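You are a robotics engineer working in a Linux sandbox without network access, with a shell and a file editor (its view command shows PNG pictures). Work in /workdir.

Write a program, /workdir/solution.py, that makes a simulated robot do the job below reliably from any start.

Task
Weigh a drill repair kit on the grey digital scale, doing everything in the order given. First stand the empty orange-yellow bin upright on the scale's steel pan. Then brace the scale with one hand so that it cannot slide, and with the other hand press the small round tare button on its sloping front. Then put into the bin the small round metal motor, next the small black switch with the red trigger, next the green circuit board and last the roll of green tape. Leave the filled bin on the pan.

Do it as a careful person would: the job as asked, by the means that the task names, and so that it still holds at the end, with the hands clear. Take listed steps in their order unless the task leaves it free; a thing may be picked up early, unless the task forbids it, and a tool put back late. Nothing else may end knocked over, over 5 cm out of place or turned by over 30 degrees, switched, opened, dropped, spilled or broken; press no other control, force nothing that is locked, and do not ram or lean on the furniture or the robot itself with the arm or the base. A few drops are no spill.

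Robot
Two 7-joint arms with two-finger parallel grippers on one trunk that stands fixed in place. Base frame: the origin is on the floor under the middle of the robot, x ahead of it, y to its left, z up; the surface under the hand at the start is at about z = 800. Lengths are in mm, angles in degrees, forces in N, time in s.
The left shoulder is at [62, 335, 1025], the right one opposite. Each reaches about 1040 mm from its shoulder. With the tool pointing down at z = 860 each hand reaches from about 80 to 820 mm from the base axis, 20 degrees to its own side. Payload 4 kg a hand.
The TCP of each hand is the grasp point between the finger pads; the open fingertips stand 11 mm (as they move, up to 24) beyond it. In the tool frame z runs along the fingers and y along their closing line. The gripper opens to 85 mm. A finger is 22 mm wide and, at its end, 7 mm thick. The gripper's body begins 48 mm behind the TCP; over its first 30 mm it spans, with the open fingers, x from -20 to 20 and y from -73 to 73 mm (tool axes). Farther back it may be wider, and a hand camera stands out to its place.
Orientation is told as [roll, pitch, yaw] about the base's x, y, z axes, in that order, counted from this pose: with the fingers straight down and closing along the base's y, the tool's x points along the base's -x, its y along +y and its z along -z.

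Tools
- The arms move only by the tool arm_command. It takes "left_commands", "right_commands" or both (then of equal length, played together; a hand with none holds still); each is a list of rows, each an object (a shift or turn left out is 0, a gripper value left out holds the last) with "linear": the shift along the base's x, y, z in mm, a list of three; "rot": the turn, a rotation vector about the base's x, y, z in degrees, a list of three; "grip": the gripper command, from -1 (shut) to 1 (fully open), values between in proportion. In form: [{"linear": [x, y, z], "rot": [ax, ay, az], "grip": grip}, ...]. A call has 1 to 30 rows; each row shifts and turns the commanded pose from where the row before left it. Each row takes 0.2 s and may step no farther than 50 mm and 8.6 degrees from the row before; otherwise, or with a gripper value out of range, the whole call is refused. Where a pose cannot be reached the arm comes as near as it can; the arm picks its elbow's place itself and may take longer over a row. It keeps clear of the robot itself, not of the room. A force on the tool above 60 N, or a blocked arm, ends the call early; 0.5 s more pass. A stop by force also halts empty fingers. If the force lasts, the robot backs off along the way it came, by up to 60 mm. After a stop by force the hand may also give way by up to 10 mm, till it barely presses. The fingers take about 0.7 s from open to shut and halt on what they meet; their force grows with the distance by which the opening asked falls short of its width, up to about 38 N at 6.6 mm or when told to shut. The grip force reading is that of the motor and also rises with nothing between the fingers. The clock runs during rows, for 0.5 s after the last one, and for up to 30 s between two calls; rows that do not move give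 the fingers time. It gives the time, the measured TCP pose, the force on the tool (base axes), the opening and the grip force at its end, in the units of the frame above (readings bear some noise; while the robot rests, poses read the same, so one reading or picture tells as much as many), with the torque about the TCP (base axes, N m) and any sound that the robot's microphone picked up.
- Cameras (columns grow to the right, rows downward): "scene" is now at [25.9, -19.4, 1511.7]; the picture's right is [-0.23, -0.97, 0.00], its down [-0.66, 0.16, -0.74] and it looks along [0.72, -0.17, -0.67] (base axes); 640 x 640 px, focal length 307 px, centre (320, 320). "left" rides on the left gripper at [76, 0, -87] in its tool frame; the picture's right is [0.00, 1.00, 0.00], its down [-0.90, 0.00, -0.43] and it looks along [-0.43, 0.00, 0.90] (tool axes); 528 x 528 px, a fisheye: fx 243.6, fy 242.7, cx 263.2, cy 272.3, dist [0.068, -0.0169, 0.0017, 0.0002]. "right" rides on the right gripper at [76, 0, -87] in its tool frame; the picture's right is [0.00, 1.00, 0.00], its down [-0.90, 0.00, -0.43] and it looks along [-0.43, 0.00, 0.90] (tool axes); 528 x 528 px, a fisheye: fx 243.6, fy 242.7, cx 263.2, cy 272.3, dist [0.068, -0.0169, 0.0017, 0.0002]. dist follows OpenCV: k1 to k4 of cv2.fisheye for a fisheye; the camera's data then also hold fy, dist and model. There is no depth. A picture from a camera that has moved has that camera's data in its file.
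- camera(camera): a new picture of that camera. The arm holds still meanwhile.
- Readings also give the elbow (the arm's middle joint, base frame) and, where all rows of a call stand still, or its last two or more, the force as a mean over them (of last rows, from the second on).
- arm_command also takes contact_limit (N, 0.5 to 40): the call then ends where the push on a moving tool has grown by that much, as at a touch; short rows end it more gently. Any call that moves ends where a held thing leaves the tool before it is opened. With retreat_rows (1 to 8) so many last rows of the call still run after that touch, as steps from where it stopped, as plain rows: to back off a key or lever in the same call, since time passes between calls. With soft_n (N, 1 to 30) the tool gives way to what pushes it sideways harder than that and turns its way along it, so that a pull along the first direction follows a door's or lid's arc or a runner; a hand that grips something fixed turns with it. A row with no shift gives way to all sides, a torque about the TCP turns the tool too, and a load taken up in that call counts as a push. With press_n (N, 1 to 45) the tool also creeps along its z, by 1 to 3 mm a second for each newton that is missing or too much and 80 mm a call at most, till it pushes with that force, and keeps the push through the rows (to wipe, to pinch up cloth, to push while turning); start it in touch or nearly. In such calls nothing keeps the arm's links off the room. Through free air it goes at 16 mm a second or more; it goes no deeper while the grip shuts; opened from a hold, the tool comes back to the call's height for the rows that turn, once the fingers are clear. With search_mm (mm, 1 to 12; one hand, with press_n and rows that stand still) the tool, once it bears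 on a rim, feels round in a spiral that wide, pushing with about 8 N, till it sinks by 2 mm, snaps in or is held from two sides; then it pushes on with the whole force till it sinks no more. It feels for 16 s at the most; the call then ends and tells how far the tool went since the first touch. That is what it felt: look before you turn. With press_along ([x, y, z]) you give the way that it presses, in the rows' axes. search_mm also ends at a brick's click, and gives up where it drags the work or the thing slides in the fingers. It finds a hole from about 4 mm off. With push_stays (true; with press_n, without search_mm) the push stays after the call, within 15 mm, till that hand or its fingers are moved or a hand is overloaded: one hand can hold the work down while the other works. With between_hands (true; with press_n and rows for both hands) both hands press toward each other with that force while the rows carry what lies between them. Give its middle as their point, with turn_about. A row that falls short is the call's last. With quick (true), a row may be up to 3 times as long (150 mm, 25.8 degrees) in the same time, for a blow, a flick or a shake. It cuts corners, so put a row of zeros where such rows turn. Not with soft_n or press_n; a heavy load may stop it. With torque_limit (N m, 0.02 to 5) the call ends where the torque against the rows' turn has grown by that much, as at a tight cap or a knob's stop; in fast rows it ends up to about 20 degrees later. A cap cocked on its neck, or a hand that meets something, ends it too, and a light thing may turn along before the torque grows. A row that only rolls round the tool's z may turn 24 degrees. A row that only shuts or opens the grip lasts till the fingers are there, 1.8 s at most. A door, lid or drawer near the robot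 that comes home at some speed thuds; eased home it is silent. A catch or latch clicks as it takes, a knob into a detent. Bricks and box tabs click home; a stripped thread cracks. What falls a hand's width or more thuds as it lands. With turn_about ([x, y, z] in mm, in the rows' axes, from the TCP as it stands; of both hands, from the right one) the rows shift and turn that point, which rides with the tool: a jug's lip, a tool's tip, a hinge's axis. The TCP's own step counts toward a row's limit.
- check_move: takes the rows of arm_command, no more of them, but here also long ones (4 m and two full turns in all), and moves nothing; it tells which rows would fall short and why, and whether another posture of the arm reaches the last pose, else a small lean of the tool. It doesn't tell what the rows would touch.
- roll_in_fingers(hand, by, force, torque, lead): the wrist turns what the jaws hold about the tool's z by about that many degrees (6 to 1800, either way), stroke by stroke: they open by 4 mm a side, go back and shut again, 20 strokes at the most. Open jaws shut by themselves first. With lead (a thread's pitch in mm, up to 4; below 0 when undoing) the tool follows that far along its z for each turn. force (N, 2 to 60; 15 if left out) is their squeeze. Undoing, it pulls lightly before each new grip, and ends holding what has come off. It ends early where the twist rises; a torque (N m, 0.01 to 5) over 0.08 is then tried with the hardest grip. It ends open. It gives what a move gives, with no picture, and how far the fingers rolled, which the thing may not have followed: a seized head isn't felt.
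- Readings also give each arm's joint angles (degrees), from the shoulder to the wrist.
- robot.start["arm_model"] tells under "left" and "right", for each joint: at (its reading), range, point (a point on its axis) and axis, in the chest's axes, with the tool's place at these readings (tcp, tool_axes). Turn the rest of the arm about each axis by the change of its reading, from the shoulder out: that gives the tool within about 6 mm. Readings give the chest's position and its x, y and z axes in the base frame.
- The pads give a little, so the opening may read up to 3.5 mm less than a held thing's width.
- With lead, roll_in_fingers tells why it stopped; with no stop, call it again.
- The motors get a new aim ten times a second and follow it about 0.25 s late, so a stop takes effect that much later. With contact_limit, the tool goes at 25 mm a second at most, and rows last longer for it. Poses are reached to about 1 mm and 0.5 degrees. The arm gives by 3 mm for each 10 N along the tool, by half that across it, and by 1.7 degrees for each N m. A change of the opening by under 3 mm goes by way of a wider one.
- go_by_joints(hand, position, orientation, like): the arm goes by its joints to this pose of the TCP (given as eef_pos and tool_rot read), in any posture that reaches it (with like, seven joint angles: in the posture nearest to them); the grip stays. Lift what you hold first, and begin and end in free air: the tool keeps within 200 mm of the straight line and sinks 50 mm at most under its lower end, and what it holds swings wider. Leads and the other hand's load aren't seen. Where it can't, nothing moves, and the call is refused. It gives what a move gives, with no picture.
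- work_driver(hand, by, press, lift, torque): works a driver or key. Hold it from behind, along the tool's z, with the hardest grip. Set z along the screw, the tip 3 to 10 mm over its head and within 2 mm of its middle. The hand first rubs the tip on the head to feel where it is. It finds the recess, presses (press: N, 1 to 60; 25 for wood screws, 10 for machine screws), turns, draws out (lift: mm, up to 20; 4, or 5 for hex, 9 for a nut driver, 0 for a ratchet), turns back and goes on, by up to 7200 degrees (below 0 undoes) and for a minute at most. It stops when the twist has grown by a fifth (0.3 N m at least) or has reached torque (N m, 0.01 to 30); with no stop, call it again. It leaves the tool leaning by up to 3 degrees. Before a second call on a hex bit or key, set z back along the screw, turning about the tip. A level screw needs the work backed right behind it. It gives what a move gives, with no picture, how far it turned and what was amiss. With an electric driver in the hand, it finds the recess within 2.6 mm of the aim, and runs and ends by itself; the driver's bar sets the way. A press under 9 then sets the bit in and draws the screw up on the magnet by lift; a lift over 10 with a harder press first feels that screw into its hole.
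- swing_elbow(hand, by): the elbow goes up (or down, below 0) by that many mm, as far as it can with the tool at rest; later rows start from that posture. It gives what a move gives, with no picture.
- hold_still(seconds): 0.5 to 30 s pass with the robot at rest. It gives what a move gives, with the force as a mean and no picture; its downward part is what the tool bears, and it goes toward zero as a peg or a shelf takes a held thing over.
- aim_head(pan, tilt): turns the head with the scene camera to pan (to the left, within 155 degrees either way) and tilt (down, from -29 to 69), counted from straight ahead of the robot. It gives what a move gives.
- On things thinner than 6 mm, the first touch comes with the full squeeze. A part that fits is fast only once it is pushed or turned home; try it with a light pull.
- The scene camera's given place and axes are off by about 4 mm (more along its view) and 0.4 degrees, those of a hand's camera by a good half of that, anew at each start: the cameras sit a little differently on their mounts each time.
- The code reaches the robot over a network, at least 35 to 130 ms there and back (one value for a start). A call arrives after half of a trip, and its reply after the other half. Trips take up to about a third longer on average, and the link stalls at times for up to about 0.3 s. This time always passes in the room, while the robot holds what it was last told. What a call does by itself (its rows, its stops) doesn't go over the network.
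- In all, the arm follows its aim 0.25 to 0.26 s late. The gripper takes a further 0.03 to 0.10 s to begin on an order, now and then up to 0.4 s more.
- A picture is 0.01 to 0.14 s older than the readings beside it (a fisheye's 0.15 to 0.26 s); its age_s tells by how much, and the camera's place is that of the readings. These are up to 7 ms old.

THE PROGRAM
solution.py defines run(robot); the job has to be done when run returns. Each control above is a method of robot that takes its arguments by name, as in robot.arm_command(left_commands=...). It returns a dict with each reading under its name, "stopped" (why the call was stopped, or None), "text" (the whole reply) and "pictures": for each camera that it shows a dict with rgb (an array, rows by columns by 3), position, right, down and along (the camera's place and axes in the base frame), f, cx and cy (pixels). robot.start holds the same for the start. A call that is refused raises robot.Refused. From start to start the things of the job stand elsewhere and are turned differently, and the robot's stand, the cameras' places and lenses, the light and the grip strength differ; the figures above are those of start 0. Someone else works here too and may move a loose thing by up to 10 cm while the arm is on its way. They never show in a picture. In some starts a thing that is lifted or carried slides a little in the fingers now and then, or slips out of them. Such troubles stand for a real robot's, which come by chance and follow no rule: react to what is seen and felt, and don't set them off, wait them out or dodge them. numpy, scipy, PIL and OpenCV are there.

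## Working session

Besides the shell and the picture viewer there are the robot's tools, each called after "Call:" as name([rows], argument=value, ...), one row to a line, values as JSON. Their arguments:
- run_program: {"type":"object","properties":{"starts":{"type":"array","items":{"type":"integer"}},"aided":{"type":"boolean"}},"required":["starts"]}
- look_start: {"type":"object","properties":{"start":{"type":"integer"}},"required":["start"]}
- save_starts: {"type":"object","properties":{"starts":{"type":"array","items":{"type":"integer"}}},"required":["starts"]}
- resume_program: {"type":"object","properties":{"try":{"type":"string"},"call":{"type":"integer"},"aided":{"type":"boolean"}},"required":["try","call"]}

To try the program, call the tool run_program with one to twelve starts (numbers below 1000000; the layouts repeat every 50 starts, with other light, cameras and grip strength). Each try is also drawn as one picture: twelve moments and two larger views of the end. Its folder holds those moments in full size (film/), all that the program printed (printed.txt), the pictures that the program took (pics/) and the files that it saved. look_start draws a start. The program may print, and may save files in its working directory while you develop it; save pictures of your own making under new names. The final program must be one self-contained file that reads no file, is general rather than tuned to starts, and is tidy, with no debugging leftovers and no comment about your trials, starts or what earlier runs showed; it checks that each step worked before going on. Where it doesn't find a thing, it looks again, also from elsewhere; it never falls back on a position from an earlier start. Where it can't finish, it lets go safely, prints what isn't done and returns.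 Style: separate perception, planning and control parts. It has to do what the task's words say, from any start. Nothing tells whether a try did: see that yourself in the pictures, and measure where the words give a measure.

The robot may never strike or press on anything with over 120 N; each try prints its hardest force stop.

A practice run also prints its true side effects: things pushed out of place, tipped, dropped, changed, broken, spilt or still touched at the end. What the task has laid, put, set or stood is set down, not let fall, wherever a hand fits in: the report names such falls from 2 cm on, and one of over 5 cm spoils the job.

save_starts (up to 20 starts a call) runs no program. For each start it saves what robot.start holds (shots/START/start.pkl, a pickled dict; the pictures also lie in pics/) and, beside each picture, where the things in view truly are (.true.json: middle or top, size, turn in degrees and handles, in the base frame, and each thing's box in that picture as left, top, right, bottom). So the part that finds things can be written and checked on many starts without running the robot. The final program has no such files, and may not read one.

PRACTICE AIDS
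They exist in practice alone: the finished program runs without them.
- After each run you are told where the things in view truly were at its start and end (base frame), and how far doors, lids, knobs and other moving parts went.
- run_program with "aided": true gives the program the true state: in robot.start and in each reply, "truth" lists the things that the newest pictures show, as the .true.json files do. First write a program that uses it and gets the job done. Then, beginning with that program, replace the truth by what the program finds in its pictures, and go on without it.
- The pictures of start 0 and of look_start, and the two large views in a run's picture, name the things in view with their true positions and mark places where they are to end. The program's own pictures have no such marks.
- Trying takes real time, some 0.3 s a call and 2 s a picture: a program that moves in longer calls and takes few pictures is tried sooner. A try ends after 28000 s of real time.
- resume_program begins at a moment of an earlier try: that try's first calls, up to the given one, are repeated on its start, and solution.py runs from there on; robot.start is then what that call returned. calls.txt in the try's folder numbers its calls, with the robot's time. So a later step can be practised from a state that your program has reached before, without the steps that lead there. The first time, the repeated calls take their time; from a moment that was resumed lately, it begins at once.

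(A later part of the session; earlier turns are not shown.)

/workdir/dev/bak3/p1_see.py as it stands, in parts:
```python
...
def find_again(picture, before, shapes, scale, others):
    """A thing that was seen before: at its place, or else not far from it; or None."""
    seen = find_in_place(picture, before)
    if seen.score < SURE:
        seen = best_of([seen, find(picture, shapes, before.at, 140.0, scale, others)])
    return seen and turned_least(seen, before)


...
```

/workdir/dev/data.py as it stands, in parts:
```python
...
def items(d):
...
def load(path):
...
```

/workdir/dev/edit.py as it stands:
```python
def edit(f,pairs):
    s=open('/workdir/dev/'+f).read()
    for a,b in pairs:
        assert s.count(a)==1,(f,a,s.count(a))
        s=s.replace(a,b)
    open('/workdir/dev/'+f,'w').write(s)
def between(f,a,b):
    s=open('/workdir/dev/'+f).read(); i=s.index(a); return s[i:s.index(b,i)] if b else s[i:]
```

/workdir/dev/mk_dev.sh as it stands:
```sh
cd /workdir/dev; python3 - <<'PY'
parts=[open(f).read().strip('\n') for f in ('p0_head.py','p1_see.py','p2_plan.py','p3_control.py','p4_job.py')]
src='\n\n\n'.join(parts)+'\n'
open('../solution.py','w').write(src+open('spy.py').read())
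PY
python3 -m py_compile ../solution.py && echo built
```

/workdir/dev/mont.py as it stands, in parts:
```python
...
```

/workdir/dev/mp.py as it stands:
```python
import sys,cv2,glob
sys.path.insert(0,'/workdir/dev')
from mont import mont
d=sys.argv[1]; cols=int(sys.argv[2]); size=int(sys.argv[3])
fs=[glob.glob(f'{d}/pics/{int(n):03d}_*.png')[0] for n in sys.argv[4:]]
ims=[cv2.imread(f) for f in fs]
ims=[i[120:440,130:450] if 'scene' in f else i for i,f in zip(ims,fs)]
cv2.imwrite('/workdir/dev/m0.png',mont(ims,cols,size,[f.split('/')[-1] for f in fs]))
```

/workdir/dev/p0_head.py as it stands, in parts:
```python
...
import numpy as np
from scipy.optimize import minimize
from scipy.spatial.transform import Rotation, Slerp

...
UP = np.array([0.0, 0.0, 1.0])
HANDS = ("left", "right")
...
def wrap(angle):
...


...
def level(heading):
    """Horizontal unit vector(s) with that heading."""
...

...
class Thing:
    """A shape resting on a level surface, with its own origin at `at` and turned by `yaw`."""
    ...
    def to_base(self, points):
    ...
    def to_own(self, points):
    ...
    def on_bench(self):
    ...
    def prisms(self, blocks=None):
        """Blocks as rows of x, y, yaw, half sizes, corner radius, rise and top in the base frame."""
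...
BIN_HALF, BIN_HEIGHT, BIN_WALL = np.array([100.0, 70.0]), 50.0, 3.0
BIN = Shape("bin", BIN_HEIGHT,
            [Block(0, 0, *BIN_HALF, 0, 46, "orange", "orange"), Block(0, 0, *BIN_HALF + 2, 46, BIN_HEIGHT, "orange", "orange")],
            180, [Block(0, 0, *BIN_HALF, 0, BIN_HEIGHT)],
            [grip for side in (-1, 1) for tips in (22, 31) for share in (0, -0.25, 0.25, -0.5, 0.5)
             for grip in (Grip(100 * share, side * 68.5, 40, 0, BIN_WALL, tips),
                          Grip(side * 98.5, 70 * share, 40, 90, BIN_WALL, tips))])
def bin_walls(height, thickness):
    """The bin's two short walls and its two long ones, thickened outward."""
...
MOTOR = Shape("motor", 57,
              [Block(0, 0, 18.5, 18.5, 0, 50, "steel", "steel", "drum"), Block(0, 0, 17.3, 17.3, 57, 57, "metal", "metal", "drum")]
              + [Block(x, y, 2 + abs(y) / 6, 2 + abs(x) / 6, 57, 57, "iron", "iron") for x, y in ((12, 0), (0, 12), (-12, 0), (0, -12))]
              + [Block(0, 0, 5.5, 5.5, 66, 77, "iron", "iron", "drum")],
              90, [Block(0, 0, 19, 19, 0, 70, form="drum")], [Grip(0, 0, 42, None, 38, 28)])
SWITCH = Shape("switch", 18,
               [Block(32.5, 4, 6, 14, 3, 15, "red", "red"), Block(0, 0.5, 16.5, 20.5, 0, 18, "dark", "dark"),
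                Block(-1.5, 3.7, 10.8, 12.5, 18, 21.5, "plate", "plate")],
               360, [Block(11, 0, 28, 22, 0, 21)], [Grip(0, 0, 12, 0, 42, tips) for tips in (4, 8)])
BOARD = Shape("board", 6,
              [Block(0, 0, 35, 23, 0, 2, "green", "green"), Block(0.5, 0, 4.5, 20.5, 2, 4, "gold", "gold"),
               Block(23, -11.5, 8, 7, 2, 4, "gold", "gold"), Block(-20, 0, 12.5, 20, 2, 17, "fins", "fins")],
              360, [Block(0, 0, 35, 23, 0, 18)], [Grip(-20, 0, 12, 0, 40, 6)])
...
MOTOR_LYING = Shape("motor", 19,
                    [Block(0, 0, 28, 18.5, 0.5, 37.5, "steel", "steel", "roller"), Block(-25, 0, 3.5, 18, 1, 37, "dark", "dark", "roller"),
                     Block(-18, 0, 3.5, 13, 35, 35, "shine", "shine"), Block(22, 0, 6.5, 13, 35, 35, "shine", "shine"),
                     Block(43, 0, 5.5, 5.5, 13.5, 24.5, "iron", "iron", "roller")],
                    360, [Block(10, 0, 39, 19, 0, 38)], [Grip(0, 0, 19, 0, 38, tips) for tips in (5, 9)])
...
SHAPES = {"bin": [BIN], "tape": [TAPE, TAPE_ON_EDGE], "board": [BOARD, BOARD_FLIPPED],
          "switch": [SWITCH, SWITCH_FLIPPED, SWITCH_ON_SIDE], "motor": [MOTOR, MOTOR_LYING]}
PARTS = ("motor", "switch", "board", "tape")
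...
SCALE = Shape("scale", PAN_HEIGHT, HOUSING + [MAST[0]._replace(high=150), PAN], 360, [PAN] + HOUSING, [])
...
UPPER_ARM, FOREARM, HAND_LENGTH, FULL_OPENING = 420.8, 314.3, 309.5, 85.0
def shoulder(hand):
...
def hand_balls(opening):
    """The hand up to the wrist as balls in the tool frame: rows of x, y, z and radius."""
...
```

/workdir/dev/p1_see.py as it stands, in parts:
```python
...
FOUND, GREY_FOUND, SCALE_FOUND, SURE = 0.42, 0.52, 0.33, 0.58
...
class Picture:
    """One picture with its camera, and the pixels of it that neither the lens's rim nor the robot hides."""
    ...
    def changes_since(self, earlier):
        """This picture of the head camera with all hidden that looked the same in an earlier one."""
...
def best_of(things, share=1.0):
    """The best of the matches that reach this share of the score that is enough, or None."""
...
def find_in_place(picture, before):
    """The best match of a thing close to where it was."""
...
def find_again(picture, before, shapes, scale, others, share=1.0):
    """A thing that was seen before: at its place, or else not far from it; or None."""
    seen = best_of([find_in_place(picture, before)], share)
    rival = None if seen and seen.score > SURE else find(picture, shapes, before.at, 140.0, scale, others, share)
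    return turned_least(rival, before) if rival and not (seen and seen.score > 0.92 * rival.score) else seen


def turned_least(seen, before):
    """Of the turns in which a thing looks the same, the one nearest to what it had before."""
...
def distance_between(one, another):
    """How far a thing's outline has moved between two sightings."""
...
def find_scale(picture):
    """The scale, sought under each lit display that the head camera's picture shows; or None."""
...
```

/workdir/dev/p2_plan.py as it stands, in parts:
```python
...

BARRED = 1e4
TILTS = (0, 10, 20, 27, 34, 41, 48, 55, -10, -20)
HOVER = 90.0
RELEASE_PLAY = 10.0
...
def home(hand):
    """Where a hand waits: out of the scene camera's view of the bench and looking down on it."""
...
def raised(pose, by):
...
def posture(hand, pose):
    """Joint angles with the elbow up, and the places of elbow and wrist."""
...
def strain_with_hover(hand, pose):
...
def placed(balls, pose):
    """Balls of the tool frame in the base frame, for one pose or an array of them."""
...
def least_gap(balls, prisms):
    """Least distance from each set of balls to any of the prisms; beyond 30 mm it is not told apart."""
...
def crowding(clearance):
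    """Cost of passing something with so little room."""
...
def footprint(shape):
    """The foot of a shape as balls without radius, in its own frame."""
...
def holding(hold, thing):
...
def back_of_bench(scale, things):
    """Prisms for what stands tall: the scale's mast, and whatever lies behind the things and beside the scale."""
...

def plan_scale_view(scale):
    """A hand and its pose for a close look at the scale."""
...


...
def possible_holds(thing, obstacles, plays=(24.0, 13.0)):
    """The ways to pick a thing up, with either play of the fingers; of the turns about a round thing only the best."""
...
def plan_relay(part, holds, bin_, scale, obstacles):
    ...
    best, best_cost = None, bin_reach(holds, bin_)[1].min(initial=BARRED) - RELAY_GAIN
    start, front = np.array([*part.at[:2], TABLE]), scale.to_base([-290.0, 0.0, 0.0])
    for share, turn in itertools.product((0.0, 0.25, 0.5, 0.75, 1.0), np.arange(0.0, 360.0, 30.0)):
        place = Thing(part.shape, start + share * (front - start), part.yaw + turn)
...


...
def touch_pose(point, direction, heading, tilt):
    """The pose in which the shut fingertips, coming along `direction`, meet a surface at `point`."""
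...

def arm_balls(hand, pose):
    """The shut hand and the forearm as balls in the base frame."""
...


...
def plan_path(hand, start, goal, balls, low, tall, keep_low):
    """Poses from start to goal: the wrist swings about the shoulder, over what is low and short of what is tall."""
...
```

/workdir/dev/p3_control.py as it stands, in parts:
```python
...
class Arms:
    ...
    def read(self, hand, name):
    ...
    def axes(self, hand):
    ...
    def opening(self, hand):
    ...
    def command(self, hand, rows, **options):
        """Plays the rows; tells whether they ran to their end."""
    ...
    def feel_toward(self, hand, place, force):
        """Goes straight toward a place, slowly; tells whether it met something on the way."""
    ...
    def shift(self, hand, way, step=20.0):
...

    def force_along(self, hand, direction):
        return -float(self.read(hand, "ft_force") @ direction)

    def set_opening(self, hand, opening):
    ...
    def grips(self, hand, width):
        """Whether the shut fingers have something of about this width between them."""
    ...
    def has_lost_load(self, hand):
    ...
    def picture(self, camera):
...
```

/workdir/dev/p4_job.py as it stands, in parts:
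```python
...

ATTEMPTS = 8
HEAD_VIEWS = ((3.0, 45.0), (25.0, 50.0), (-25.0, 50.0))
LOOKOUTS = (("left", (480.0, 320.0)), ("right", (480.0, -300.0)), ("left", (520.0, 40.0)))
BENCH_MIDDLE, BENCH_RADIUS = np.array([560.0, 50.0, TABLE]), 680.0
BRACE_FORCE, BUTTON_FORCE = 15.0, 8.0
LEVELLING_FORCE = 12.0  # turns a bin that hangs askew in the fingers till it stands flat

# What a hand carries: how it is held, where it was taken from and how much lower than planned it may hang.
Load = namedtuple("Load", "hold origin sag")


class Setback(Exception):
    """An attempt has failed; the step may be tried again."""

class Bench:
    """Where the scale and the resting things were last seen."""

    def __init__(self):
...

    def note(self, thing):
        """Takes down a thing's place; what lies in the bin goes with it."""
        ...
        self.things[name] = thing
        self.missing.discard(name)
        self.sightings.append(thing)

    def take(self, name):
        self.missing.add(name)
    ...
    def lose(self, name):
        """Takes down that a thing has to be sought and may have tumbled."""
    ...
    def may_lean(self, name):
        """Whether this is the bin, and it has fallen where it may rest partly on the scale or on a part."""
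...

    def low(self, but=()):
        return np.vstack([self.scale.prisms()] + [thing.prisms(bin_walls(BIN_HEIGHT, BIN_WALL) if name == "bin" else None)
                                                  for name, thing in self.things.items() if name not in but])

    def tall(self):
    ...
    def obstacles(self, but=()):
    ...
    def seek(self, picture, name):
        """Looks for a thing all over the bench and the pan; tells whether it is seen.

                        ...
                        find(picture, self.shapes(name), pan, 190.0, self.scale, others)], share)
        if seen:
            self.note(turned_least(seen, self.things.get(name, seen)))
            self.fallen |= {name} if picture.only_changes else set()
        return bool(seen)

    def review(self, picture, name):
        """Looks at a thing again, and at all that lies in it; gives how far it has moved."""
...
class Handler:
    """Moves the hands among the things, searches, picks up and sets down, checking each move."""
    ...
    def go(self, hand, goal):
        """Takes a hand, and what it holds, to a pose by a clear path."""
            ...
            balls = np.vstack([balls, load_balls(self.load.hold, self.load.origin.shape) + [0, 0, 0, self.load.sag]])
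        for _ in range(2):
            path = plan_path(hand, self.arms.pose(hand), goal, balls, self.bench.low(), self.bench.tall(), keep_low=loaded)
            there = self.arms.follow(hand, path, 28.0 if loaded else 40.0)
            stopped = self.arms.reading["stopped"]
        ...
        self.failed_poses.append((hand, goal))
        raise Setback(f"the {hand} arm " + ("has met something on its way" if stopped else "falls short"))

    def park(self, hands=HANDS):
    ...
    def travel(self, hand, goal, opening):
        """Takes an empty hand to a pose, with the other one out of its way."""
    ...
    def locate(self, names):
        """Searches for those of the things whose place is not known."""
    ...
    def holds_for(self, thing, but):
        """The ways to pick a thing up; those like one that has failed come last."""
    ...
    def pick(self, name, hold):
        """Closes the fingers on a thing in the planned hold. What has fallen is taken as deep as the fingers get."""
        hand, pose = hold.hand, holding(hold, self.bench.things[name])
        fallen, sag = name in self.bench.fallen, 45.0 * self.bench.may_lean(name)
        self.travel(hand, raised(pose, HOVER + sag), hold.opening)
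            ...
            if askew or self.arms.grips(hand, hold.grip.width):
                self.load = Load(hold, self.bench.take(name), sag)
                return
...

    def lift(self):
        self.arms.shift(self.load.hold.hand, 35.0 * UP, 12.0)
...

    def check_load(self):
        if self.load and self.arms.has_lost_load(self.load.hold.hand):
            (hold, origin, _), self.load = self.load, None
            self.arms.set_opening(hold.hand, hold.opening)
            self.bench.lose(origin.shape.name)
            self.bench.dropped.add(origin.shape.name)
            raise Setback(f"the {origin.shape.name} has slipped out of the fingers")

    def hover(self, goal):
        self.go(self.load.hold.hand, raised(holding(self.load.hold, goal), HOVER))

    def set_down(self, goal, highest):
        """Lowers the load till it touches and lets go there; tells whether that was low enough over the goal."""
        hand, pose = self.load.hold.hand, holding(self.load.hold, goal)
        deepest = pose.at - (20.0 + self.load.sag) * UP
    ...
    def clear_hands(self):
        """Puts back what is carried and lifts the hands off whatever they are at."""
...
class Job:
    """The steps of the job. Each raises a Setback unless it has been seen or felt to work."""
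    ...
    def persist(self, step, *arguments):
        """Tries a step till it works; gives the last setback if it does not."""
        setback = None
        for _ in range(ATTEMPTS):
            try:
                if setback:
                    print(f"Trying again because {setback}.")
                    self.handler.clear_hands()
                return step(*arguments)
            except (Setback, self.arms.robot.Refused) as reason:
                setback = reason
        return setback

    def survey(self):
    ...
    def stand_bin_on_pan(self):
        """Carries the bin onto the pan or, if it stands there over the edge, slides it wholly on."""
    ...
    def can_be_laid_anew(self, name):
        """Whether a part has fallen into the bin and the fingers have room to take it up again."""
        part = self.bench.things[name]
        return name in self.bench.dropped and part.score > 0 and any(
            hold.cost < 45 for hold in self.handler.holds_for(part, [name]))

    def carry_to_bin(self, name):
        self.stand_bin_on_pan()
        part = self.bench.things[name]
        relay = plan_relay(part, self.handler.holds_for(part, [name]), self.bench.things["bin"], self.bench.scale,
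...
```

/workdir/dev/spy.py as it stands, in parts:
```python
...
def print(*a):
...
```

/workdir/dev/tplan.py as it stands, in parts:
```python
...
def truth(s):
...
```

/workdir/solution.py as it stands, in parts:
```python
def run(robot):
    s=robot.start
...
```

Call:
resume_program(try="021_start201", call=56, aided=true)

```text
start 201: the program ran to its end; ended at 149 s after 2 calls; force stops 0; side effects: motor is still touched; picture: runs/022_start201/film.png
truly, at the start (base frame, mm): parts bin middle [528.0, -331.0, 825.0], turned -63.0 degrees; counting scale pan top [911.0, 117.0, 905.0], turned -84.0 degrees; counting scale middle [891.0, 115.0, 1010.0], turned -84.0 degrees; counting scale tare button middle [755.0, 40.0, 864.0], slid to -0.0 (shut 0.0, open 2.0); drill motor middle [607.0, 451.0, 828.0], turned 116.0 degrees; trigger switch middle [456.0, 332.0, 809.0], turned -45.0 degrees; controller board middle [488.0, -104.0, 809.0], turned -66.0 degrees; insulating tape middle [592.0, 43.0, 809.0], turned 142.0 degrees; switch trigger middle [482.0, 311.0, 809.0], slid to -0.0 (shut 0.0, open 7.0); motor pinion middle [607.0, 451.0, 872.0], slid to 0.0 (shut 0.0, open 6.0)
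truly, at the end (base frame, mm): parts bin middle [885.0, 131.0, 930.0], turned -85.0 degrees; counting scale pan top [911.0, 117.0, 905.0], turned -84.0 degrees; counting scale middle [891.0, 115.0, 1010.0], turned -84.0 degrees; counting scale tare button middle [755.0, 40.0, 864.0], slid to -0.0 (shut 0.0, open 2.0); drill motor middle [935.0, 69.0, 1025.0], turned -35.0 degrees; trigger switch middle [456.0, 332.0, 809.0], turned -45.0 degrees; controller board middle [488.0, -104.0, 809.0], turned -66.0 degrees; insulating tape middle [592.0, 43.0, 809.0], turned 142.0 degrees; motor pinion middle [934.0, 69.0, 1069.0], slid to 0.0 (shut 0.0, open 6.0); top left small parts cabinet drawer middle [1035.0, -305.0, 1048.0], slid to 0.0 (shut 0.0, open 125.0); second left small parts cabinet drawer middle [1035.0, -305.0, 975.0], slid to 0.0 (shut 0.0, open 125.0); third left small parts cabinet drawer middle [1035.0, -305.0, 902.0], slid to 0.0 (shut 0.0, open 125.0)
truly, parts that move: counting scale tare button slides from 0 (shut) to 2 (open) mm: -0 at the start, -0 to 2 on the way, -0 at the end; switch trigger slides from 0 (shut) to 7 (open) mm: -0 at the start, -0 to -0 on the way, -0 at the end; motor pinion slides from 0 (shut) to 6 (open) mm: 0 at the start, 0 to 0 on the way, 0 at the end; crib counter first drawer slides from 0 (shut) to 320 (open) mm: 0 at the start, 0 to 0 on the way, 0 at the end; bottom left small parts cabinet drawer slides from 0 (shut) to 125 (open) mm: 0 at the start, 0 to 0 on the way, 0 at the end; top left small parts cabinet drawer slides from 0 (shut) to 125 (open) mm: 0 at the start, 0 to 0 on the way, 0 at the end; second left small parts cabinet drawer slides from 0 (shut) to 125 (open) mm: 0 at the start, 0 to 0 on the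 way, 0 at the end; third left small parts cabinet drawer slides from 0 (shut) to 125 (open) mm: 0 at the start, 0 to 0 on the way, 0 at the end
{'clock': 149.1, 'left_eef_pos': [925.4, 76.4, 1048.1], 'left_tool_rot': [-0.5, 55.3, 139.3], 'left_opening': 37.8, 'left_grip_force': 27.7, 'left_ft_force': [-0.5, -0.5, -2.6], 'stopped': None}
[('parts bin', [885.0, 131.0, 930.0], 0), ('drill motor', [935.0, 69.0, 1025.0], 1), ('motor pinion', [934.0, 69.0, 1069.0], None), ('top left small parts cabinet drawer', [1035.0, -305.0, 1048.0], None), ('second left small parts cabinet drawer', [1035.0, -305.0, 975.0], None), ('third left small parts cabinet drawer', [1035.0, -305.0, 902.0], None)]
[('parts bin', [885.0, 131.0, 930.0], 0), ('drill motor', [935.0, 69.0, 1025.0], 1), ('motor pinion', [934.0, 69.0, 1069.0], None), ('top left small parts cabinet drawer', [1035.0, -305.0, 1048.0], None), ('second left small parts cabinet drawer', [1035.0, -305.0, 975.0], None), ('third left small parts cabinet drawer', [1035.0, -305.0, 902.0], None)]
```

```bash
cd /workdir; ls runs/021_start210/pics | grep png | sed -n 10,32p | tr '\n' ' '
```

```text
029_right.png 032_scene.png 033_scene.png 038_right.png 044_right.png 055_scene.png 059_right.png 062_right.png 064_right.png 067_scene.png 070_right.png 072_right.png 074_right.png 077_scene.png 080_right.png 082_right.png 088_right.png 093_right.png 097_right.png 099_right.png 105_right.png 110_right.png 114_right.png 
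```

```bash
cd /workdir; python3 dev/mp.py runs/021_start210 4 300 59 62 64 67 70 72 74 77;  python3 -c "
import json,glob
for n in (59,62,64,70,72,74,80,82):
    j=json.load(open(glob.glob(f'runs/021_start210/pics/{n:03d}_*.json')[0])); print(n,j['position'],j['along'])"
```

```text
59 [408.2, 246.7, 1057.9] [-0.0114, 0.0166, -0.9998]
62 [406.9, 254.5, 1022.2] [-0.0204, 0.0244, -0.9995]
64 [405.7, 254.3, 1110.9] [-0.0195, 0.0246, -0.9995]
70 [407.2, 246.7, 1055.9] [-0.0159, 0.0215, -0.9997]
72 [408.9, 256.2, 1022.0] [-0.0173, 0.0216, -0.9996]
74 [409.0, 255.8, 1112.2] [-0.0154, 0.0221, -0.9997]
80 [405.3, 245.0, 1058.0] [-0.0168, 0.026, -0.9995]
82 [406.9, 254.9, 1021.5] [-0.0173, 0.0164, -0.9997]
```

View /workdir/dev/m0.png

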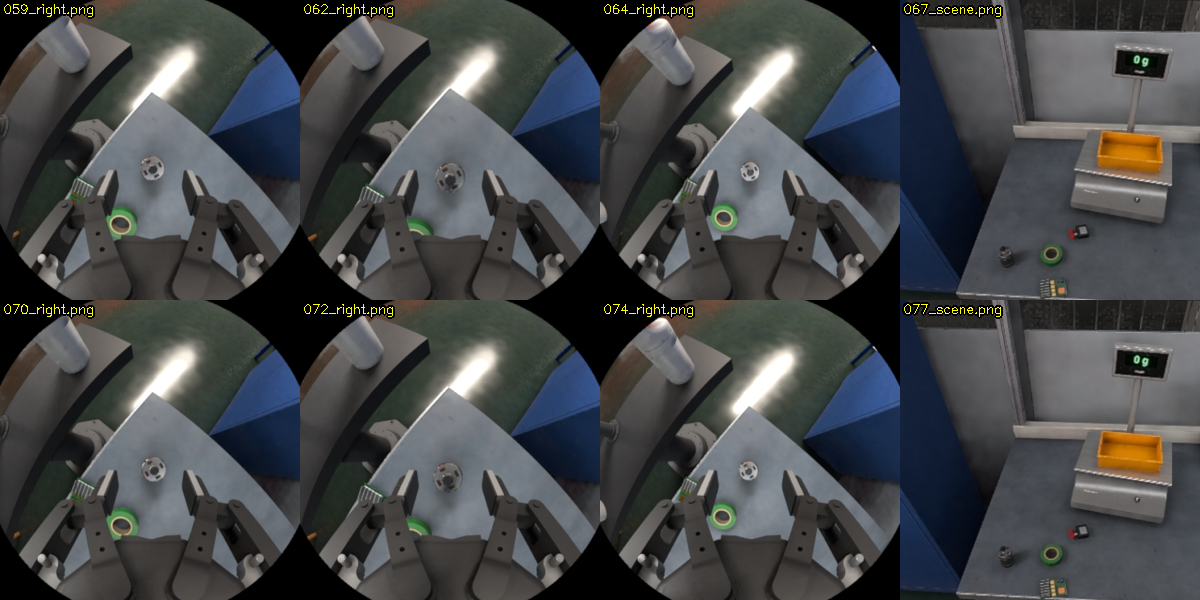

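```bash
cd /workdir/dev; export OMP_NUM_THREADS=1 OPENBLAS_NUM_THREADS=1; cat base.py; cat data.py | head -30; cat > raw.py <<'EOF'
import glob,json,cv2,numpy as np
exec('\n'.join(open('/workdir/dev/'+f).read() for f in ('p0_head.py','p1_see.py','p2_plan.py','p3_control.py','p4_job.py')))
def rawpic(run,n,opening=62.0):
    f=glob.glob(f'/workdir/runs/{run}/pics/{n:03d}_*.png')[0]; j=json.load(open(f[:-4]+'.json')); j['rgb']=cv2.imread(f)[...,::-1]
    if 'scene' in f:
        balls=[]
        for hand in HANDS:
            pose=home(hand); _,el,wr=posture(hand,pose); arm=np.linspace([*wr,48.],[*el,50.],8)
            balls+=[placed(hand_balls(opening),pose),arm,np.linspace(arm[-1],[*shoulder(hand),75.],10)]
        return Picture(j,np.vstack(balls))
    C=np.array([[0,1,0],[-.9,0,-.43],[-.43,0,.9]]); R=np.array([j['right'],j['down'],j['along']]).T@C
    at=np.array(j['position'])-R@[76,0,-87]; b=hand_balls(opening)
    return Picture(j,np.column_stack([at+b[:,:3]@R.T,b[:,3]]))
EOF
cat > t.py <<'EOF'
from raw import *
for n in (59,62,64,70,72,74,80,82):
    p=rawpic('021_start210',n); s=find_in_place(p,Thing(MOTOR,[423,235,800],0)); print(n,s.at,round(s.score,2))
r='021_start201'; first=rawpic(r,6); sc=find_scale(first); print('scale',sc.at,sc.yaw)
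b=Bench(); b.scale=sc
for name in SHAPES: b.seek(first,name)
print({k:np.round(v.at) for k,v in b.things.items()})
b.take('motor'); b.lose('motor'); b.seek(rawpic(r,92),'bin'); print(b.things['bin'].at,b.things['bin'].yaw)
for n in (93,94):
    p=rawpic(r,n); print(n,p.axes[2])
    for q in (p.changes_since(first),p):
        if b.seek(q,'motor'): t=b.take('motor'); print('  ',q.only_changes,SHAPES['motor'].index(t.shape),t.at,t.score,sc.to_own(t.at))
print(b.tall())
EOF
python3 t.py
```

```text
import numpy as np, cv2, time, pickle
from scipy.spatial.transform import Rotation as Rot
R0 = np.diag([-1.0, 1.0, -1.0])
def toolR(heading, tilt):
    h, t = np.radians([heading, tilt])
    f = np.array([np.cos(h), np.sin(h), 0.0]); up = np.array([0, 0, 1.0])
    x = f*np.cos(t) + up*np.sin(t); z = f*np.sin(t) - up*np.cos(t)
    return np.column_stack([x, np.cross(z, x), z])
def rpy(R): return [float(v) for v in Rot.from_matrix(R @ R0.T).as_euler('xyz', degrees=True)]
class B:
    def __init__(s, robot): s.r = robot; s.st = robot.start
    def pose(s, h): return np.array(s.st[h+'_eef_pos']), Rot.from_euler('xyz', s.st[h+'_tool_rot'], degrees=True).as_matrix() @ R0
    def log(s, h, tag=''):
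        st = s.st
        print(tag, h, 't', st['clock'], st[h+'_eef_pos'], st[h+'_tool_rot'], 'F', st[h+'_ft_force'], 'T', st[h+'_torque'], 'op', st[h+'_opening'], st[h+'_grip_force'], 'q', st[h+'_joint angles'], 'stop', st['stopped'], list(st.get('pictures') or []))
    def rows(s, h, p, R=None, step=40, grip=None):
        p0, Ra = s.pose(h); d = np.array(p, float) - p0
        rv = np.zeros(3) if R is None else Rot.from_matrix(R @ Ra.T).as_rotvec(degrees=True)
        n = int(max(1, np.ceil(np.linalg.norm(d)/step), np.ceil(np.linalg.norm(rv)/8)))
        row = {'linear': (d/n).tolist(), 'rot': (rv/n).tolist()}
        if grip is not None: row['grip'] = grip
        return [row]*n
    def move(s, h, p, R=None, step=40, grip=None, **kw):
        rows = s.rows(h, p, R, step, grip)
        for i in range(0, len(rows), 30):
            s.st = s.r.arm_command(**{h+'_commands': rows[i:i+30]}, **kw)
        s.log(h, 'move')
    def grip(s, h, g):
        s.st = s.r.arm_command(**{h+'_commands': [{'grip': g}]}); s.log(h, 'grip')
    def joints(s, h, p, R, like=None):
        kw = {} if like is None else {'like': like}
        s.st = s.r.go_by_joints(hand=h, position=[float(v) for v in p], orientation=rpy(R), **kw); s.log(h, 'joints')
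    def look(s, c):
        r = s.r.camera(camera=c); return r
    def campose(s, target, dist, heading, tilt):
        R = toolR(heading, tilt)
        d = R @ np.array([-0.26, 0, 0.966])
        return np.array(target) - dist*d - R @ np.array([76, 0, -87.]), R
import pickle,glob,json,numpy as np,cv2,os
def items(d):
    M=pickle.load(open(d+'/meta.pkl','rb')); F=sorted(f[:-4] for f in glob.glob(d+'/pics/*.png') if not os.path.basename(f).startswith('000'))
    assert len(M)==len(F),(d,len(M),len(F))
    for m,f in zip(M,F): assert f.endswith(m['camera']); m['file']=f; m['dir']=d
    return M
def load(path):
    d=json.load(open(path+'.json')); d['rgb']=cv2.imread(path+'.png')[...,::-1].copy(); return d
59 [421.45833333 237.34166667 800.        ] 0.61
62 [422.25833333 237.34166667 800.        ] 0.51
64 [420.65833333 236.54166667 800.        ] 0.65
70 [422.25833333 238.08333333 800.        ] 0.63
72 [422.2        236.54166667 800.        ] 0.52
74 [422.25833333 237.34166667 800.        ] 0.65
80 [421.45833333 236.54166667 800.        ] 0.61
82 [421.45833333 237.34166667 800.        ] 0.53
scale [911.48293278 118.80133635 800.        ] 6.411763330332377
{'bin': array([ 527., -325.,  800.]), 'tape': array([594.,  47., 800.]), 'board': array([ 489., -100.,  800.]), 'switch': array([457., 336., 800.]), 'motor': array([611., 454., 800.])}
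[834.98293278  11.70133635 905.        ] -119.41175920368238
93 [ 0.707   0.0375 -0.7062]
   True 1 [ 984.59040327 -265.00841558  800.        ] 0.4315222203731537 [  29.78901342 -389.57315436    0.        ]
94 [ 0.707   0.0375 -0.7062]
[[1047.62599952  134.10053176    6.41176333   13.           13.
    13.            0.         1130.        ]
 [1050.60723455  134.43555064    6.41176333   24.           88.
     0.            0.         1220.        ]
 [1278.46556014 -574.55355374    6.41176333  200.          500.
     0.            0.         1120.        ]
 [1308.98093785  163.47052003    6.41176333  200.          900.
     0.            0.         1700.        ]]
```

```bash
cd /workdir/dev; export OMP_NUM_THREADS=1 OPENBLAS_NUM_THREADS=1; cp p*.py bak5/; cat tplan2.py | head -40; cat > t.py <<'EOF'
from raw import *
sc=Thing(SCALE,[850,78,800],0)
b=Bench(); b.scale=sc; b.note(Thing(BIN,[832,80,905],90)); h=Handler(None,b)
print([round(x.cost) for x in h.holds_for(Thing(BOARD,[741,-123,800],154),['board'])[:8]])
for shape in (BOARD,SWITCH,TAPE,MOTOR,MOTOR_LYING):
  for nm,at in (('side35',[-80,-150-35]),('side55',[-80,-150-55]),('side80',[-80,-150-80]),('front35',[-235,-40]),('front55',[-255,-40])):
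    print(shape.name,nm,[round(min([x.cost for x in h.holds_for(Thing(shape,sc.to_base([*at,0]),y),[shape.name])],default=999)) for y in range(0,180,30)],end=' | ')
  print()
EOF
python3 t.py
```

```text
import sys
exec(open('tplan.py').read().split("if __name__")[0])
if sys.argv[1]=='new':
    def crowding(clearance): return (above(12.0, clearance) / 4) ** 2 + 4 * above(6.0, clearance) + 6*above(1.0,clearance)
for s in [int(a) for a in sys.argv[2:]] or range(50):
    scale,th=truth(s); tall=back_of_bench(scale,th.values())
    def obst(but): return np.vstack([scale.prisms(),tall]+[t.prisms() for n,t in th.items() if n not in but])
    hold,b=plan_bin(th['bin'],possible_holds(th['bin'],obst(['bin'])),scale)
    o=f"{s:2d} x{scale.at[0]:.0f} {np.round(scale.to_own(b.at)[:2])}"; th['bin']=b; order=list(PARTS); walls=np.vstack([b.prisms(bin_walls(42,60)),scale.prisms(MAST)]); H=[]; OB=[]
    for i,n in enumerate(order):
        ob=obst(order[:i+1]); h=possible_holds(th[n],ob); r=plan_relay(th[n],h,b,scale,ob)
        if r: o+=f" R{n}"; th[n]=r[1]; h=possible_holds(r[1],ob)
        H.append(h); OB.append(ob)
    ch=plan_packing([Spots(th[n].shape,h,b,walls) for n,h in zip(order,H)],b); worst=99
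    for i,(h,t) in enumerate(ch):
        ob=np.vstack([walls]+[x.prisms() for _,x in ch[:i]]); p=holding(h,t)
        g=[float(least_gap(placed(B,p),ob)) for B in (hand_balls(h.grip.width+RELEASE_PLAY),load_balls(h,t.shape))]
        gp=float(least_gap(placed(hand_balls(h.opening),holding(h,th[t.shape.name])),OB[i])); worst=min(worst,gp,*g)
        o+=f" |{h.hand[0]}{h.tilt} p{gp:.0f} h{g[0]:.0f} l{g[1]:.0f} s{strain_with_hover(h.hand,p):.0f}/{strain(h.hand,raised(p,HOVER)):.0f}"
    print(f'{worst:4.1f}',o,flush=True)Traceback (most recent call last):
  File "/workdir/dev/t.py", line 4, in <module>
    print([round(x.cost) for x in h.holds_for(Thing(BOARD,[741,-123,800],154),['board'])[:8]])
                                  ~~~~~~~~~~~^^^^^^^^^^^^^^^^^^^^^^^^^^^^^^^^^^^^^^^^^^^
  File "<string>", line 1315, in holds_for
  File "<string>", line 1188, in may_lean
KeyError: 'board'
```

```bash
cd /workdir/dev; export OMP_NUM_THREADS=1 OPENBLAS_NUM_THREADS=1; sed -i 's/h=Handler(None,b)/h=Handler(None,b); b.may_lean=lambda n:False/' t.py; python3 t.py | sed 's/, /,/g'; cat tplan.py | head -20
```

```text
[285,287,315,319,331,332,373,373]
board side35 [289,11,1,4,594,592] | board side55 [164,1,1,4,373,332] | board side80 [2,0,0,4,6,20] | board front35 [0,0,2,92,125,64] | board front55 [0,0,0,0,2,0] | 
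switch side35 [319,123,8,4,678,628] | switch side55 [202,4,1,4,554,356] | switch side80 [5,0,1,4,167,29] | switch front35 [0,2,19,107,23,2] | switch front55 [0,0,0,1,0,0] | 
tape side35 [2,2,2,2,2,2] | tape side55 [1,1,1,1,1,1] | tape side80 [1,1,1,1,1,1] | tape front35 [0,0,0,0,0,0] | tape front55 [0,0,0,0,0,0] | 
motor side35 [3,3,3,3,3,3] | motor side55 [1,1,1,1,1,1] | motor side80 [1,1,1,1,1,1] | motor front35 [0,0,0,0,0,0] | motor front55 [0,0,0,0,0,0] | 
motor side35 [343,117,11,4,622,634] | motor side55 [192,5,1,4,510,337] | motor side80 [5,0,1,4,123,21] | motor front35 [0,2,18,78,22,2] | motor front55 [0,0,0,0,0,0] | 
import json,sys,time
exec(open('p0_head.py').read()); exec(open('p2_plan.py').read())
NAMES={'drill motor':MOTOR,'trigger switch':SWITCH,'controller board':BOARD,'insulating tape':TAPE,'parts bin':BIN}
def truth(s):
    T={}
    for c in ['scene','left','right']:
        for t in json.load(open(f'/workdir/shots/{s}/pics/000_{c}.true.json'))['things']: T.setdefault(t['name'],t)
    th={sh.name:Thing(sh,[*T[n]['centre'][:2],800],T[n]['yaw']) for n,sh in NAMES.items()}
    p=T['counting scale pan']; return Thing(SCALE,[*p['top'][:2],800],p['yaw']+90),th
if __name__=='__main__':
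  for s in [int(a) for a in sys.argv[1:]] or range(50):
    scale,th=truth(s); t0=time.time(); tall=back_of_bench(scale,th.values())
    def obst(but): return np.vstack([scale.prisms(),tall]+[t.prisms() for n,t in th.items() if n not in but])
    r=plan_bin(th['bin'],possible_holds(th['bin'],obst(['bin'])),scale)
    if r is None: print(s,'NO BIN'); continue
    hold,b=r
    o=f"{s:2d} bin {hold.hand[0]}{hold.tilt} c{hold.cost:.0f}+{strain_with_hover(hold.hand,holding(hold,b)):.0f}"
    th['bin']=b; order=list(PARTS); walls=np.vstack([b.prisms(bin_walls(42,60)),scale.prisms(MAST)]); H=[]
    for i,n in enumerate(order):
        ob=obst(order[:i+1]); h=possible_holds(th[n],ob); t1=time.time(); r=plan_relay(th[n],h,b,scale,ob)
```

```bash
cd /workdir/dev; export OMP_NUM_THREADS=1 OPENBLAS_NUM_THREADS=1; python3 - <<'PY'
from edit import *
edit('p0_head.py', [("from scipy.optimize import minimize\n","")])
edit('p1_see.py', [
("""    seen = best_of([find_in_place(picture, before)], share)
""","""    seen = find_in_place(picture, before)
    seen = seen if seen.score > FOUND and distance_between(before, seen) < 5 else best_of([seen], share)
"""),
])
edit('p2_plan.py', [
("BARRED = 1e4\n", "BARRED = 1e4\nCRAMPED = 45.0  # the cost of a hold from which the hand no longer fits in\n"),
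("""def arm_balls(hand, pose):""", '''def plan_drag(part, scale, obstacles):
    """For a part in a cramped place: a hand, the pose of its shut fingertips on the part and a roomier place; or None."""
    def room(place):
        return least_gap(np.column_stack([place.to_base(foot[:, :3]), foot[:, 3]]), obstacles)

    def cost_at(place):
        return (min([hold.cost for hold in possible_holds(place, obstacles)], default=BARRED)
                + np.linalg.norm(place.at - part.at) / 20 + np.linalg.norm(place.at - bench_front(scale)) / 20)

    foot, grip = footprint(part.shape), part.shape.grips[0]
    ways = [[Thing(part.shape, part.at + distance * level(heading), part.yaw) for distance in (20.0, 40.0, 60.0, 85.0)]
            for heading in np.arange(0.0, 360.0, 30.0)]
    ends = [end for way in ways if min(map(room, way)) >= room(part) for end in way[1:]]
    place = min(ends, key=cost_at, default=None)
    if place is None:
        return None
    top, best, best_cost = part.to_base([grip.x, grip.y, part.shape.bulk[0].high]), None, CRAMPED
    for hand, heading, tilt in itertools.product(HANDS, np.arange(0.0, 360.0, 15.0), TILTS):
        start = touch_pose(top, -UP, heading, tilt)
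        cost = (tilt / 15) ** 2 + max(strain_with_hover(hand, pose) + crowding(least_gap(placed(hand_balls(0.0), pose), obstacles))
                                      for pose in (start, start._replace(at=start.at + place.at - part.at)))
        if cost < best_cost:
            best, best_cost = (hand, start, place), cost
    return best


def arm_balls(hand, pose):'''),
("""def plan_scale_view(scale):""", '''def bench_front(scale):
    """A place on the bench in front of the scale."""
    return scale.to_base([-290.0, 0.0, 0.0])


def plan_scale_view(scale):'''),
("""TABLE]), scale.to_base([-290.0, 0.0, 0.0])
""", """TABLE]), bench_front(scale)
"""),
])
edit('p3_control.py', [
("""    def force_along(self""", '''    def draw_along(self, hand, way, force):
        """Goes a level way, slowly, while pressing down on what the fingertips touch."""
        count = int(np.ceil(np.linalg.norm(way) / 4.0))
        self.command(hand, [{}] * 4 + [{"linear": (way / count).tolist()}] * count, press_n=force, press_along=(-UP).tolist())

    def force_along(self'''),
])
edit('p4_job.py', [
("ATTEMPTS = 8\n", "ATTEMPTS, COLLISIONS = 8, 2  # after so many of either, a step is given up\n"),
("BRACE_FORCE, BUTTON_FORCE = 15.0, 8.0\n", "BRACE_FORCE, BUTTON_FORCE, DRAG_FORCE = 15.0, 8.0, 4.0\n"),
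("""
# What a hand carries: how it is held, where it was taken from and how much lower than planned it may hang.
Load = namedtuple("Load", "hold origin sag")
""", """SAG = 45.0  # how much lower a thing may hang that is not held as planned

# What a hand carries: how it is held, where it was taken from, the opening it was gripped with and how far it may sag.
Load = namedtuple("Load", "hold origin width sag")
"""),
("""

class Bench:""", '''

class Collision(Setback):
    """An arm has met something in what was taken for free air."""


class Bench:'''),
("""        self.missing.discard(name)
        self.sightings.append(thing)
""", """        self.missing.discard(name)
        if name not in self.fallen:
            self.sightings.append(thing)
"""),
("""    def low(self, but=()):
        return np.vstack([self.scale.prisms()] + [thing.prisms(bin_walls(BIN_HEIGHT, BIN_WALL) if name == "bin" else None)
                                                  for name, thing in self.things.items() if name not in but])
""", """    def low(self, but=(), over_bin=0.0):
        walls = bin_walls(BIN_HEIGHT + over_bin, BIN_WALL)
        return np.vstack([self.scale.prisms()] + [thing.prisms(walls if name == "bin" else None)
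                                                  for name, thing in self.things.items() if name not in but])
"""),
("""        if seen:
            self.note(turned_least(seen, self.things.get(name, seen)))
            self.fallen |= {name} if picture.only_changes else set()
        return bool(seen)
""", """        if seen is None or (picture.only_changes and least_gap(np.append(seen.at, 0.0)[None], self.tall()) < 0):
            return False
        self.fallen |= {name} if picture.only_changes else set()
        self.note(turned_least(seen, self.things.get(name, seen)))
        return True
"""),
("""        for _ in range(2):
            path = plan_path(hand, self.arms.pose(hand), goal, balls, self.bench.low(), self.bench.tall(), keep_low=loaded)
""", """        low = self.bench.low(over_bin=SAG / 2 if loaded else 0.0)
        for _ in range(2):
            path = plan_path(hand, self.arms.pose(hand), goal, balls, low, self.bench.tall(), keep_low=loaded)
"""),
("""        raise Setback(f"the {hand} arm " + ("has met something on its way" if stopped else "falls short"))
""", """        raise Collision(f"the {hand} arm has met something on its way") if stopped else Setback(f"the {hand} arm falls short")
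"""),
("45.0 * self.bench.may_lean(name)", "SAG * self.bench.may_lean(name)"),
("Load(hold, self.bench.take(name), sag)", "Load(hold, self.bench.take(name), width, sag)"),
("""    def lift(self):""", '''    def drag(self, name, hand, pose, place):
        """Draws a part over the bench under the shut fingertips, and looks where it has come to."""
        self.travel(hand, raised(pose, HOVER), 0.0)
        if self.arms.feel_toward(hand, pose.at - 12 * UP, 3.0):
            self.arms.draw_along(hand, place.at - self.bench.things[name].at, DRAG_FORCE)
            self.bench.note(place)
        self.arms.shift(hand, HOVER * UP)
        self.arms.set_opening(hand, FULL_OPENING)
        self.bench.review(self.arms.picture(hand), name)

    def lift(self):'''),
("""    def check_load(self):
        if self.load and self.arms.has_lost_load(self.load.hold.hand):
            (hold, origin, _), self.load = self.load, None
            self.arms.set_opening(hold.hand, hold.opening)
            self.bench.lose(origin.shape.name)
            self.bench.dropped.add(origin.shape.name)
            raise Setback(f"the {origin.shape.name} has slipped out of the fingers")
""", '''    def check_load(self):
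        """Tells by the fingers' opening whether the load has slipped out of them or has slid between them."""
        if self.load is None:
            return
        hold, name = self.load.hold, self.load.origin.shape.name
        if self.arms.has_lost_load(hold.hand):
            self.load = None
            self.arms.set_opening(hold.hand, hold.opening)
            self.bench.lose(name)
            self.bench.dropped.add(name)
            raise Setback(f"the {name} has slipped out of the fingers")
        if self.arms.opening(hold.hand) < self.load.width - 8:
            self.load = self.load._replace(sag=SAG)
'''),
("""        setback = None
        for _ in range(ATTEMPTS):
            try:
                if setback:
                    print(f"Trying again because {setback}.")
                    self.handler.clear_hands()
                return step(*arguments)
            except (Setback, self.arms.robot.Refused) as reason:
                setback = reason
        return setback
""", """        setbacks = []
        while len(setbacks) < ATTEMPTS and sum(isinstance(setback, Collision) for setback in setbacks) < COLLISIONS:
            try:
                if setbacks:
                    print(f"Trying again because {setbacks[-1]}.")
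                    self.handler.clear_hands()
                return step(*arguments)
            except (Setback, self.arms.robot.Refused) as setback:
                setbacks.append(setback)
        return setbacks[-1]
"""),
("""        part = self.bench.things[name]
        return name in self.bench.dropped and part.score > 0 and any(
            hold.cost < 45 for hold in self.handler.holds_for(part, [name]))

    def carry_to_bin(self, name):
        self.stand_bin_on_pan()
""", '''        return name in self.bench.dropped and self.bench.things[name].score > 0 and not self.is_cramped(name)

    def is_cramped(self, name):
        return all(hold.cost > CRAMPED for hold in self.handler.holds_for(self.bench.things[name], [name]))

    def make_room(self, name):
        """Draws a part into the open if it lies on the bench too close to something to be gripped."""
        for _ in range(2):
            part = self.bench.things[name]
            plan = part.on_bench() and self.is_cramped(name) and plan_drag(part, self.bench.scale, self.bench.obstacles([name]))
            if plan:
                self.handler.drag(name, *plan)

    def carry_to_bin(self, name):
        self.stand_bin_on_pan()
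        self.make_room(name)
'''),
])
PY
cat > t.py <<'EOF'
from raw import *
import time
for sx,sy in ((850,78),(950,187),(620,262)):
  sc=Thing(SCALE,[sx,sy,800],0)
  b=Bench(); b.scale=sc; b.note(Thing(BIN,[sx-18,sy,905],90)); h=Handler(None,b); b.may_lean=lambda n:False
  for shape,at,y in ((BOARD,[-109,-201],154),(BOARD,[-80,-178],0),(SWITCH,[-20,-175],180),(SWITCH,[-80,185],0),(MOTOR_LYING,[-80,-172],0),(BOARD,[-228,-40],100),(MOTOR_LYING,[-221,0],90)):
    t0=time.time(); p=Thing(shape,sc.to_base([*at,0]),y); c=min([x.cost for x in h.holds_for(p,[])],default=999); r=plan_drag(p,sc,b.obstacles())
    print(sx,shape.name,at,round(c),r and (r[0],r[1].heading,r[1].tilt,np.round(r[2].at-p.at)[:2],round(min([x.cost for x in h.holds_for(r[2],[])],default=999))),round(time.time()-t0,1))
EOF
python3 t.py; python3 - <<'EOF'
import os; os.chdir('/workdir/dev')
exec(open('tplan.py').read().split("if __name__")[0])
o=[]
for s in range(50):
    scale,th=truth(s); tall=back_of_bench(scale,th.values()); del th['bin']; order=list(PARTS)
    for i,n in enumerate(order):
        ob=np.vstack([scale.prisms(),tall]+[t.prisms() for k,t in th.items() if k not in order[:i+1]])
        o.append((round(possible_holds(th[n],ob)[0].cost),s,n))
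print(sorted(o)[-5:])
EOF
```

```text
850 board [-109, -201] 285 ('right', np.float64(45.0), 10, array([-52., -30.]), 0) 5.8
850 board [-80, -178] 325 ('right', np.float64(45.0), 34, array([-30., -52.]), 0) 4.7
850 switch [-20, -175] 770 ('right', np.float64(45.0), 48, array([-42., -74.]), 1) 6.6
850 switch [-80, 185] 330 ('left', np.float64(300.0), 20, array([-74.,  42.]), 0) 7.1
850 motor [-80, -172] 412 ('right', np.float64(90.0), 55, array([-42., -74.]), 0) 5.2
850 board [-228, -40] 232 ('left', np.float64(0.0), 0, array([-35.,  20.]), 0) 5.1
850 motor [-221, 0] 292 ('left', np.float64(270.0), 0, array([-60.,   0.]), 0) 6.2
950 board [-109, -201] 315 ('right', np.float64(30.0), 34, array([-52., -30.]), 2) 4.7
950 board [-80, -178] 419 ('right', np.float64(45.0), 41, array([-74., -43.]), 1) 4.1
950 switch [-20, -175] 808 ('right', np.float64(45.0), 55, array([-42., -74.]), 3) 5.5
950 switch [-80, 185] 322 ('left', np.float64(330.0), 41, array([-74.,  42.]), 1) 5.4
950 motor [-80, -172] 412 ('right', np.float64(45.0), 55, array([-30., -52.]), 3) 6.1
950 board [-228, -40] 232 ('left', np.float64(285.0), 10, array([-35.,  20.]), 0) 4.2
950 motor [-221, 0] 292 ('left', np.float64(285.0), 10, array([-60.,   0.]), 0) 5.5
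620 board [-109, -201] 123 ('left', np.float64(240.0), 0, array([-35., -20.]), 1) 5.2
620 board [-80, -178] 325 ('left', np.float64(270.0), -10, array([-30., -52.]), 0) 5.4
620 switch [-20, -175] 768 ('left', np.float64(45.0), 48, array([-42., -74.]), 1) 7.1
620 switch [-80, 185] 444 ('left', np.float64(90.0), -10, array([-74.,  42.]), 0) 6.1
620 motor [-80, -172] 415 ('right', np.float64(90.0), 55, array([-43., -74.]), 0) 5.3
620 board [-228, -40] 236 ('left', np.float64(0.0), 0, array([-35.,  20.]), 0) 4.7
620 motor [-221, 0] 292 ('left', np.float64(270.0), 0, array([-40.,   0.]), 0) 6.6
[(2, 18, 'switch'), (2, 25, 'board'), (2, 31, 'switch'), (2, 34, 'switch'), (23, 8, 'switch')]
```

```bash
cd /workdir/dev; cat > x_place.py <<'EOF'

_put=Job.put_into_bin
_TODO=dict(_SPOTS)
def _p(self,name):
    if name in _TODO:
        x,y,yaw=_TODO[name]; H=self.handler; B=self.bench; A=self.arms; H.locate([name]); part=B.things[name]; at=B.scale.to_base([x,y,0])
        if name=='motor':
            opts=[(h,Thing(part.shape,at,B.scale.yaw+yaw-h.turn)) for h in H.holds_for(part,[name]) if abs(h.tilt)<=10]
            ex=lambda p:p._replace(tilt=p.tilt+50)
        else:
            opts=[(h,Thing(part.shape,at,B.scale.yaw+yaw+k)) for h in H.holds_for(part,[name]) for k in (0,180)]; ex=lambda p:p
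        h,pl=min(opts,key=lambda o:o[0].cost+strain_with_hover(o[0].hand,ex(holding(*o))))
        H.pick(name,h); H.lift(); pose=ex(holding(h,pl)); H.go(h.hand,raised(pose,HOVER+20)); del _TODO[name]
        A.feel_toward(h.hand,pose.at+5*UP,3.0); A.shift(h.hand,6*UP); A.set_opening(h.hand,A.opening(h.hand)+10); A.shift(h.hand,100*UP)
        H.load=None; B.lose(name); B.dropped.add(name); A.set_opening(h.hand,85); A.picture(h.hand); t=_TRUE[name]
        print('  placed',name,np.round(B.scale.to_own(t['centre'])).astype(int),'t',t['tilt'],'y',round(wrap(t['yaw']-B.scale.yaw)))
    return _put(self,name)
Job.put_into_bin=_p
Job.tare=lambda self:None
_drag=Handler.drag
def _d(self,name,hand,pose,place):
    a=self.bench.things[name].at; t0=_TRUE[name]['centre']
    try: _drag(self,name,hand,pose,place)
    finally: print('  drag',name,hand,pose.tilt,'want',np.round(place.at-a)[:2],'got',np.subtract(_TRUE[name]['centre'],t0))
Handler.drag=_d
EOF
cat > mk_place.sh <<'EOF'
bash /workdir/dev/mk_dev.sh; echo "_SPOTS=$1" >> /workdir/solution.py; cat /workdir/dev/x_place.py >> /workdir/solution.py; python3 -m py_compile /workdir/solution.py
EOF
bash mk_place.sh "{'motor':(-95,-195,0),'switch':(-70,-198,165),'board':(-100,-200,154)}"
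```

```text
built
```

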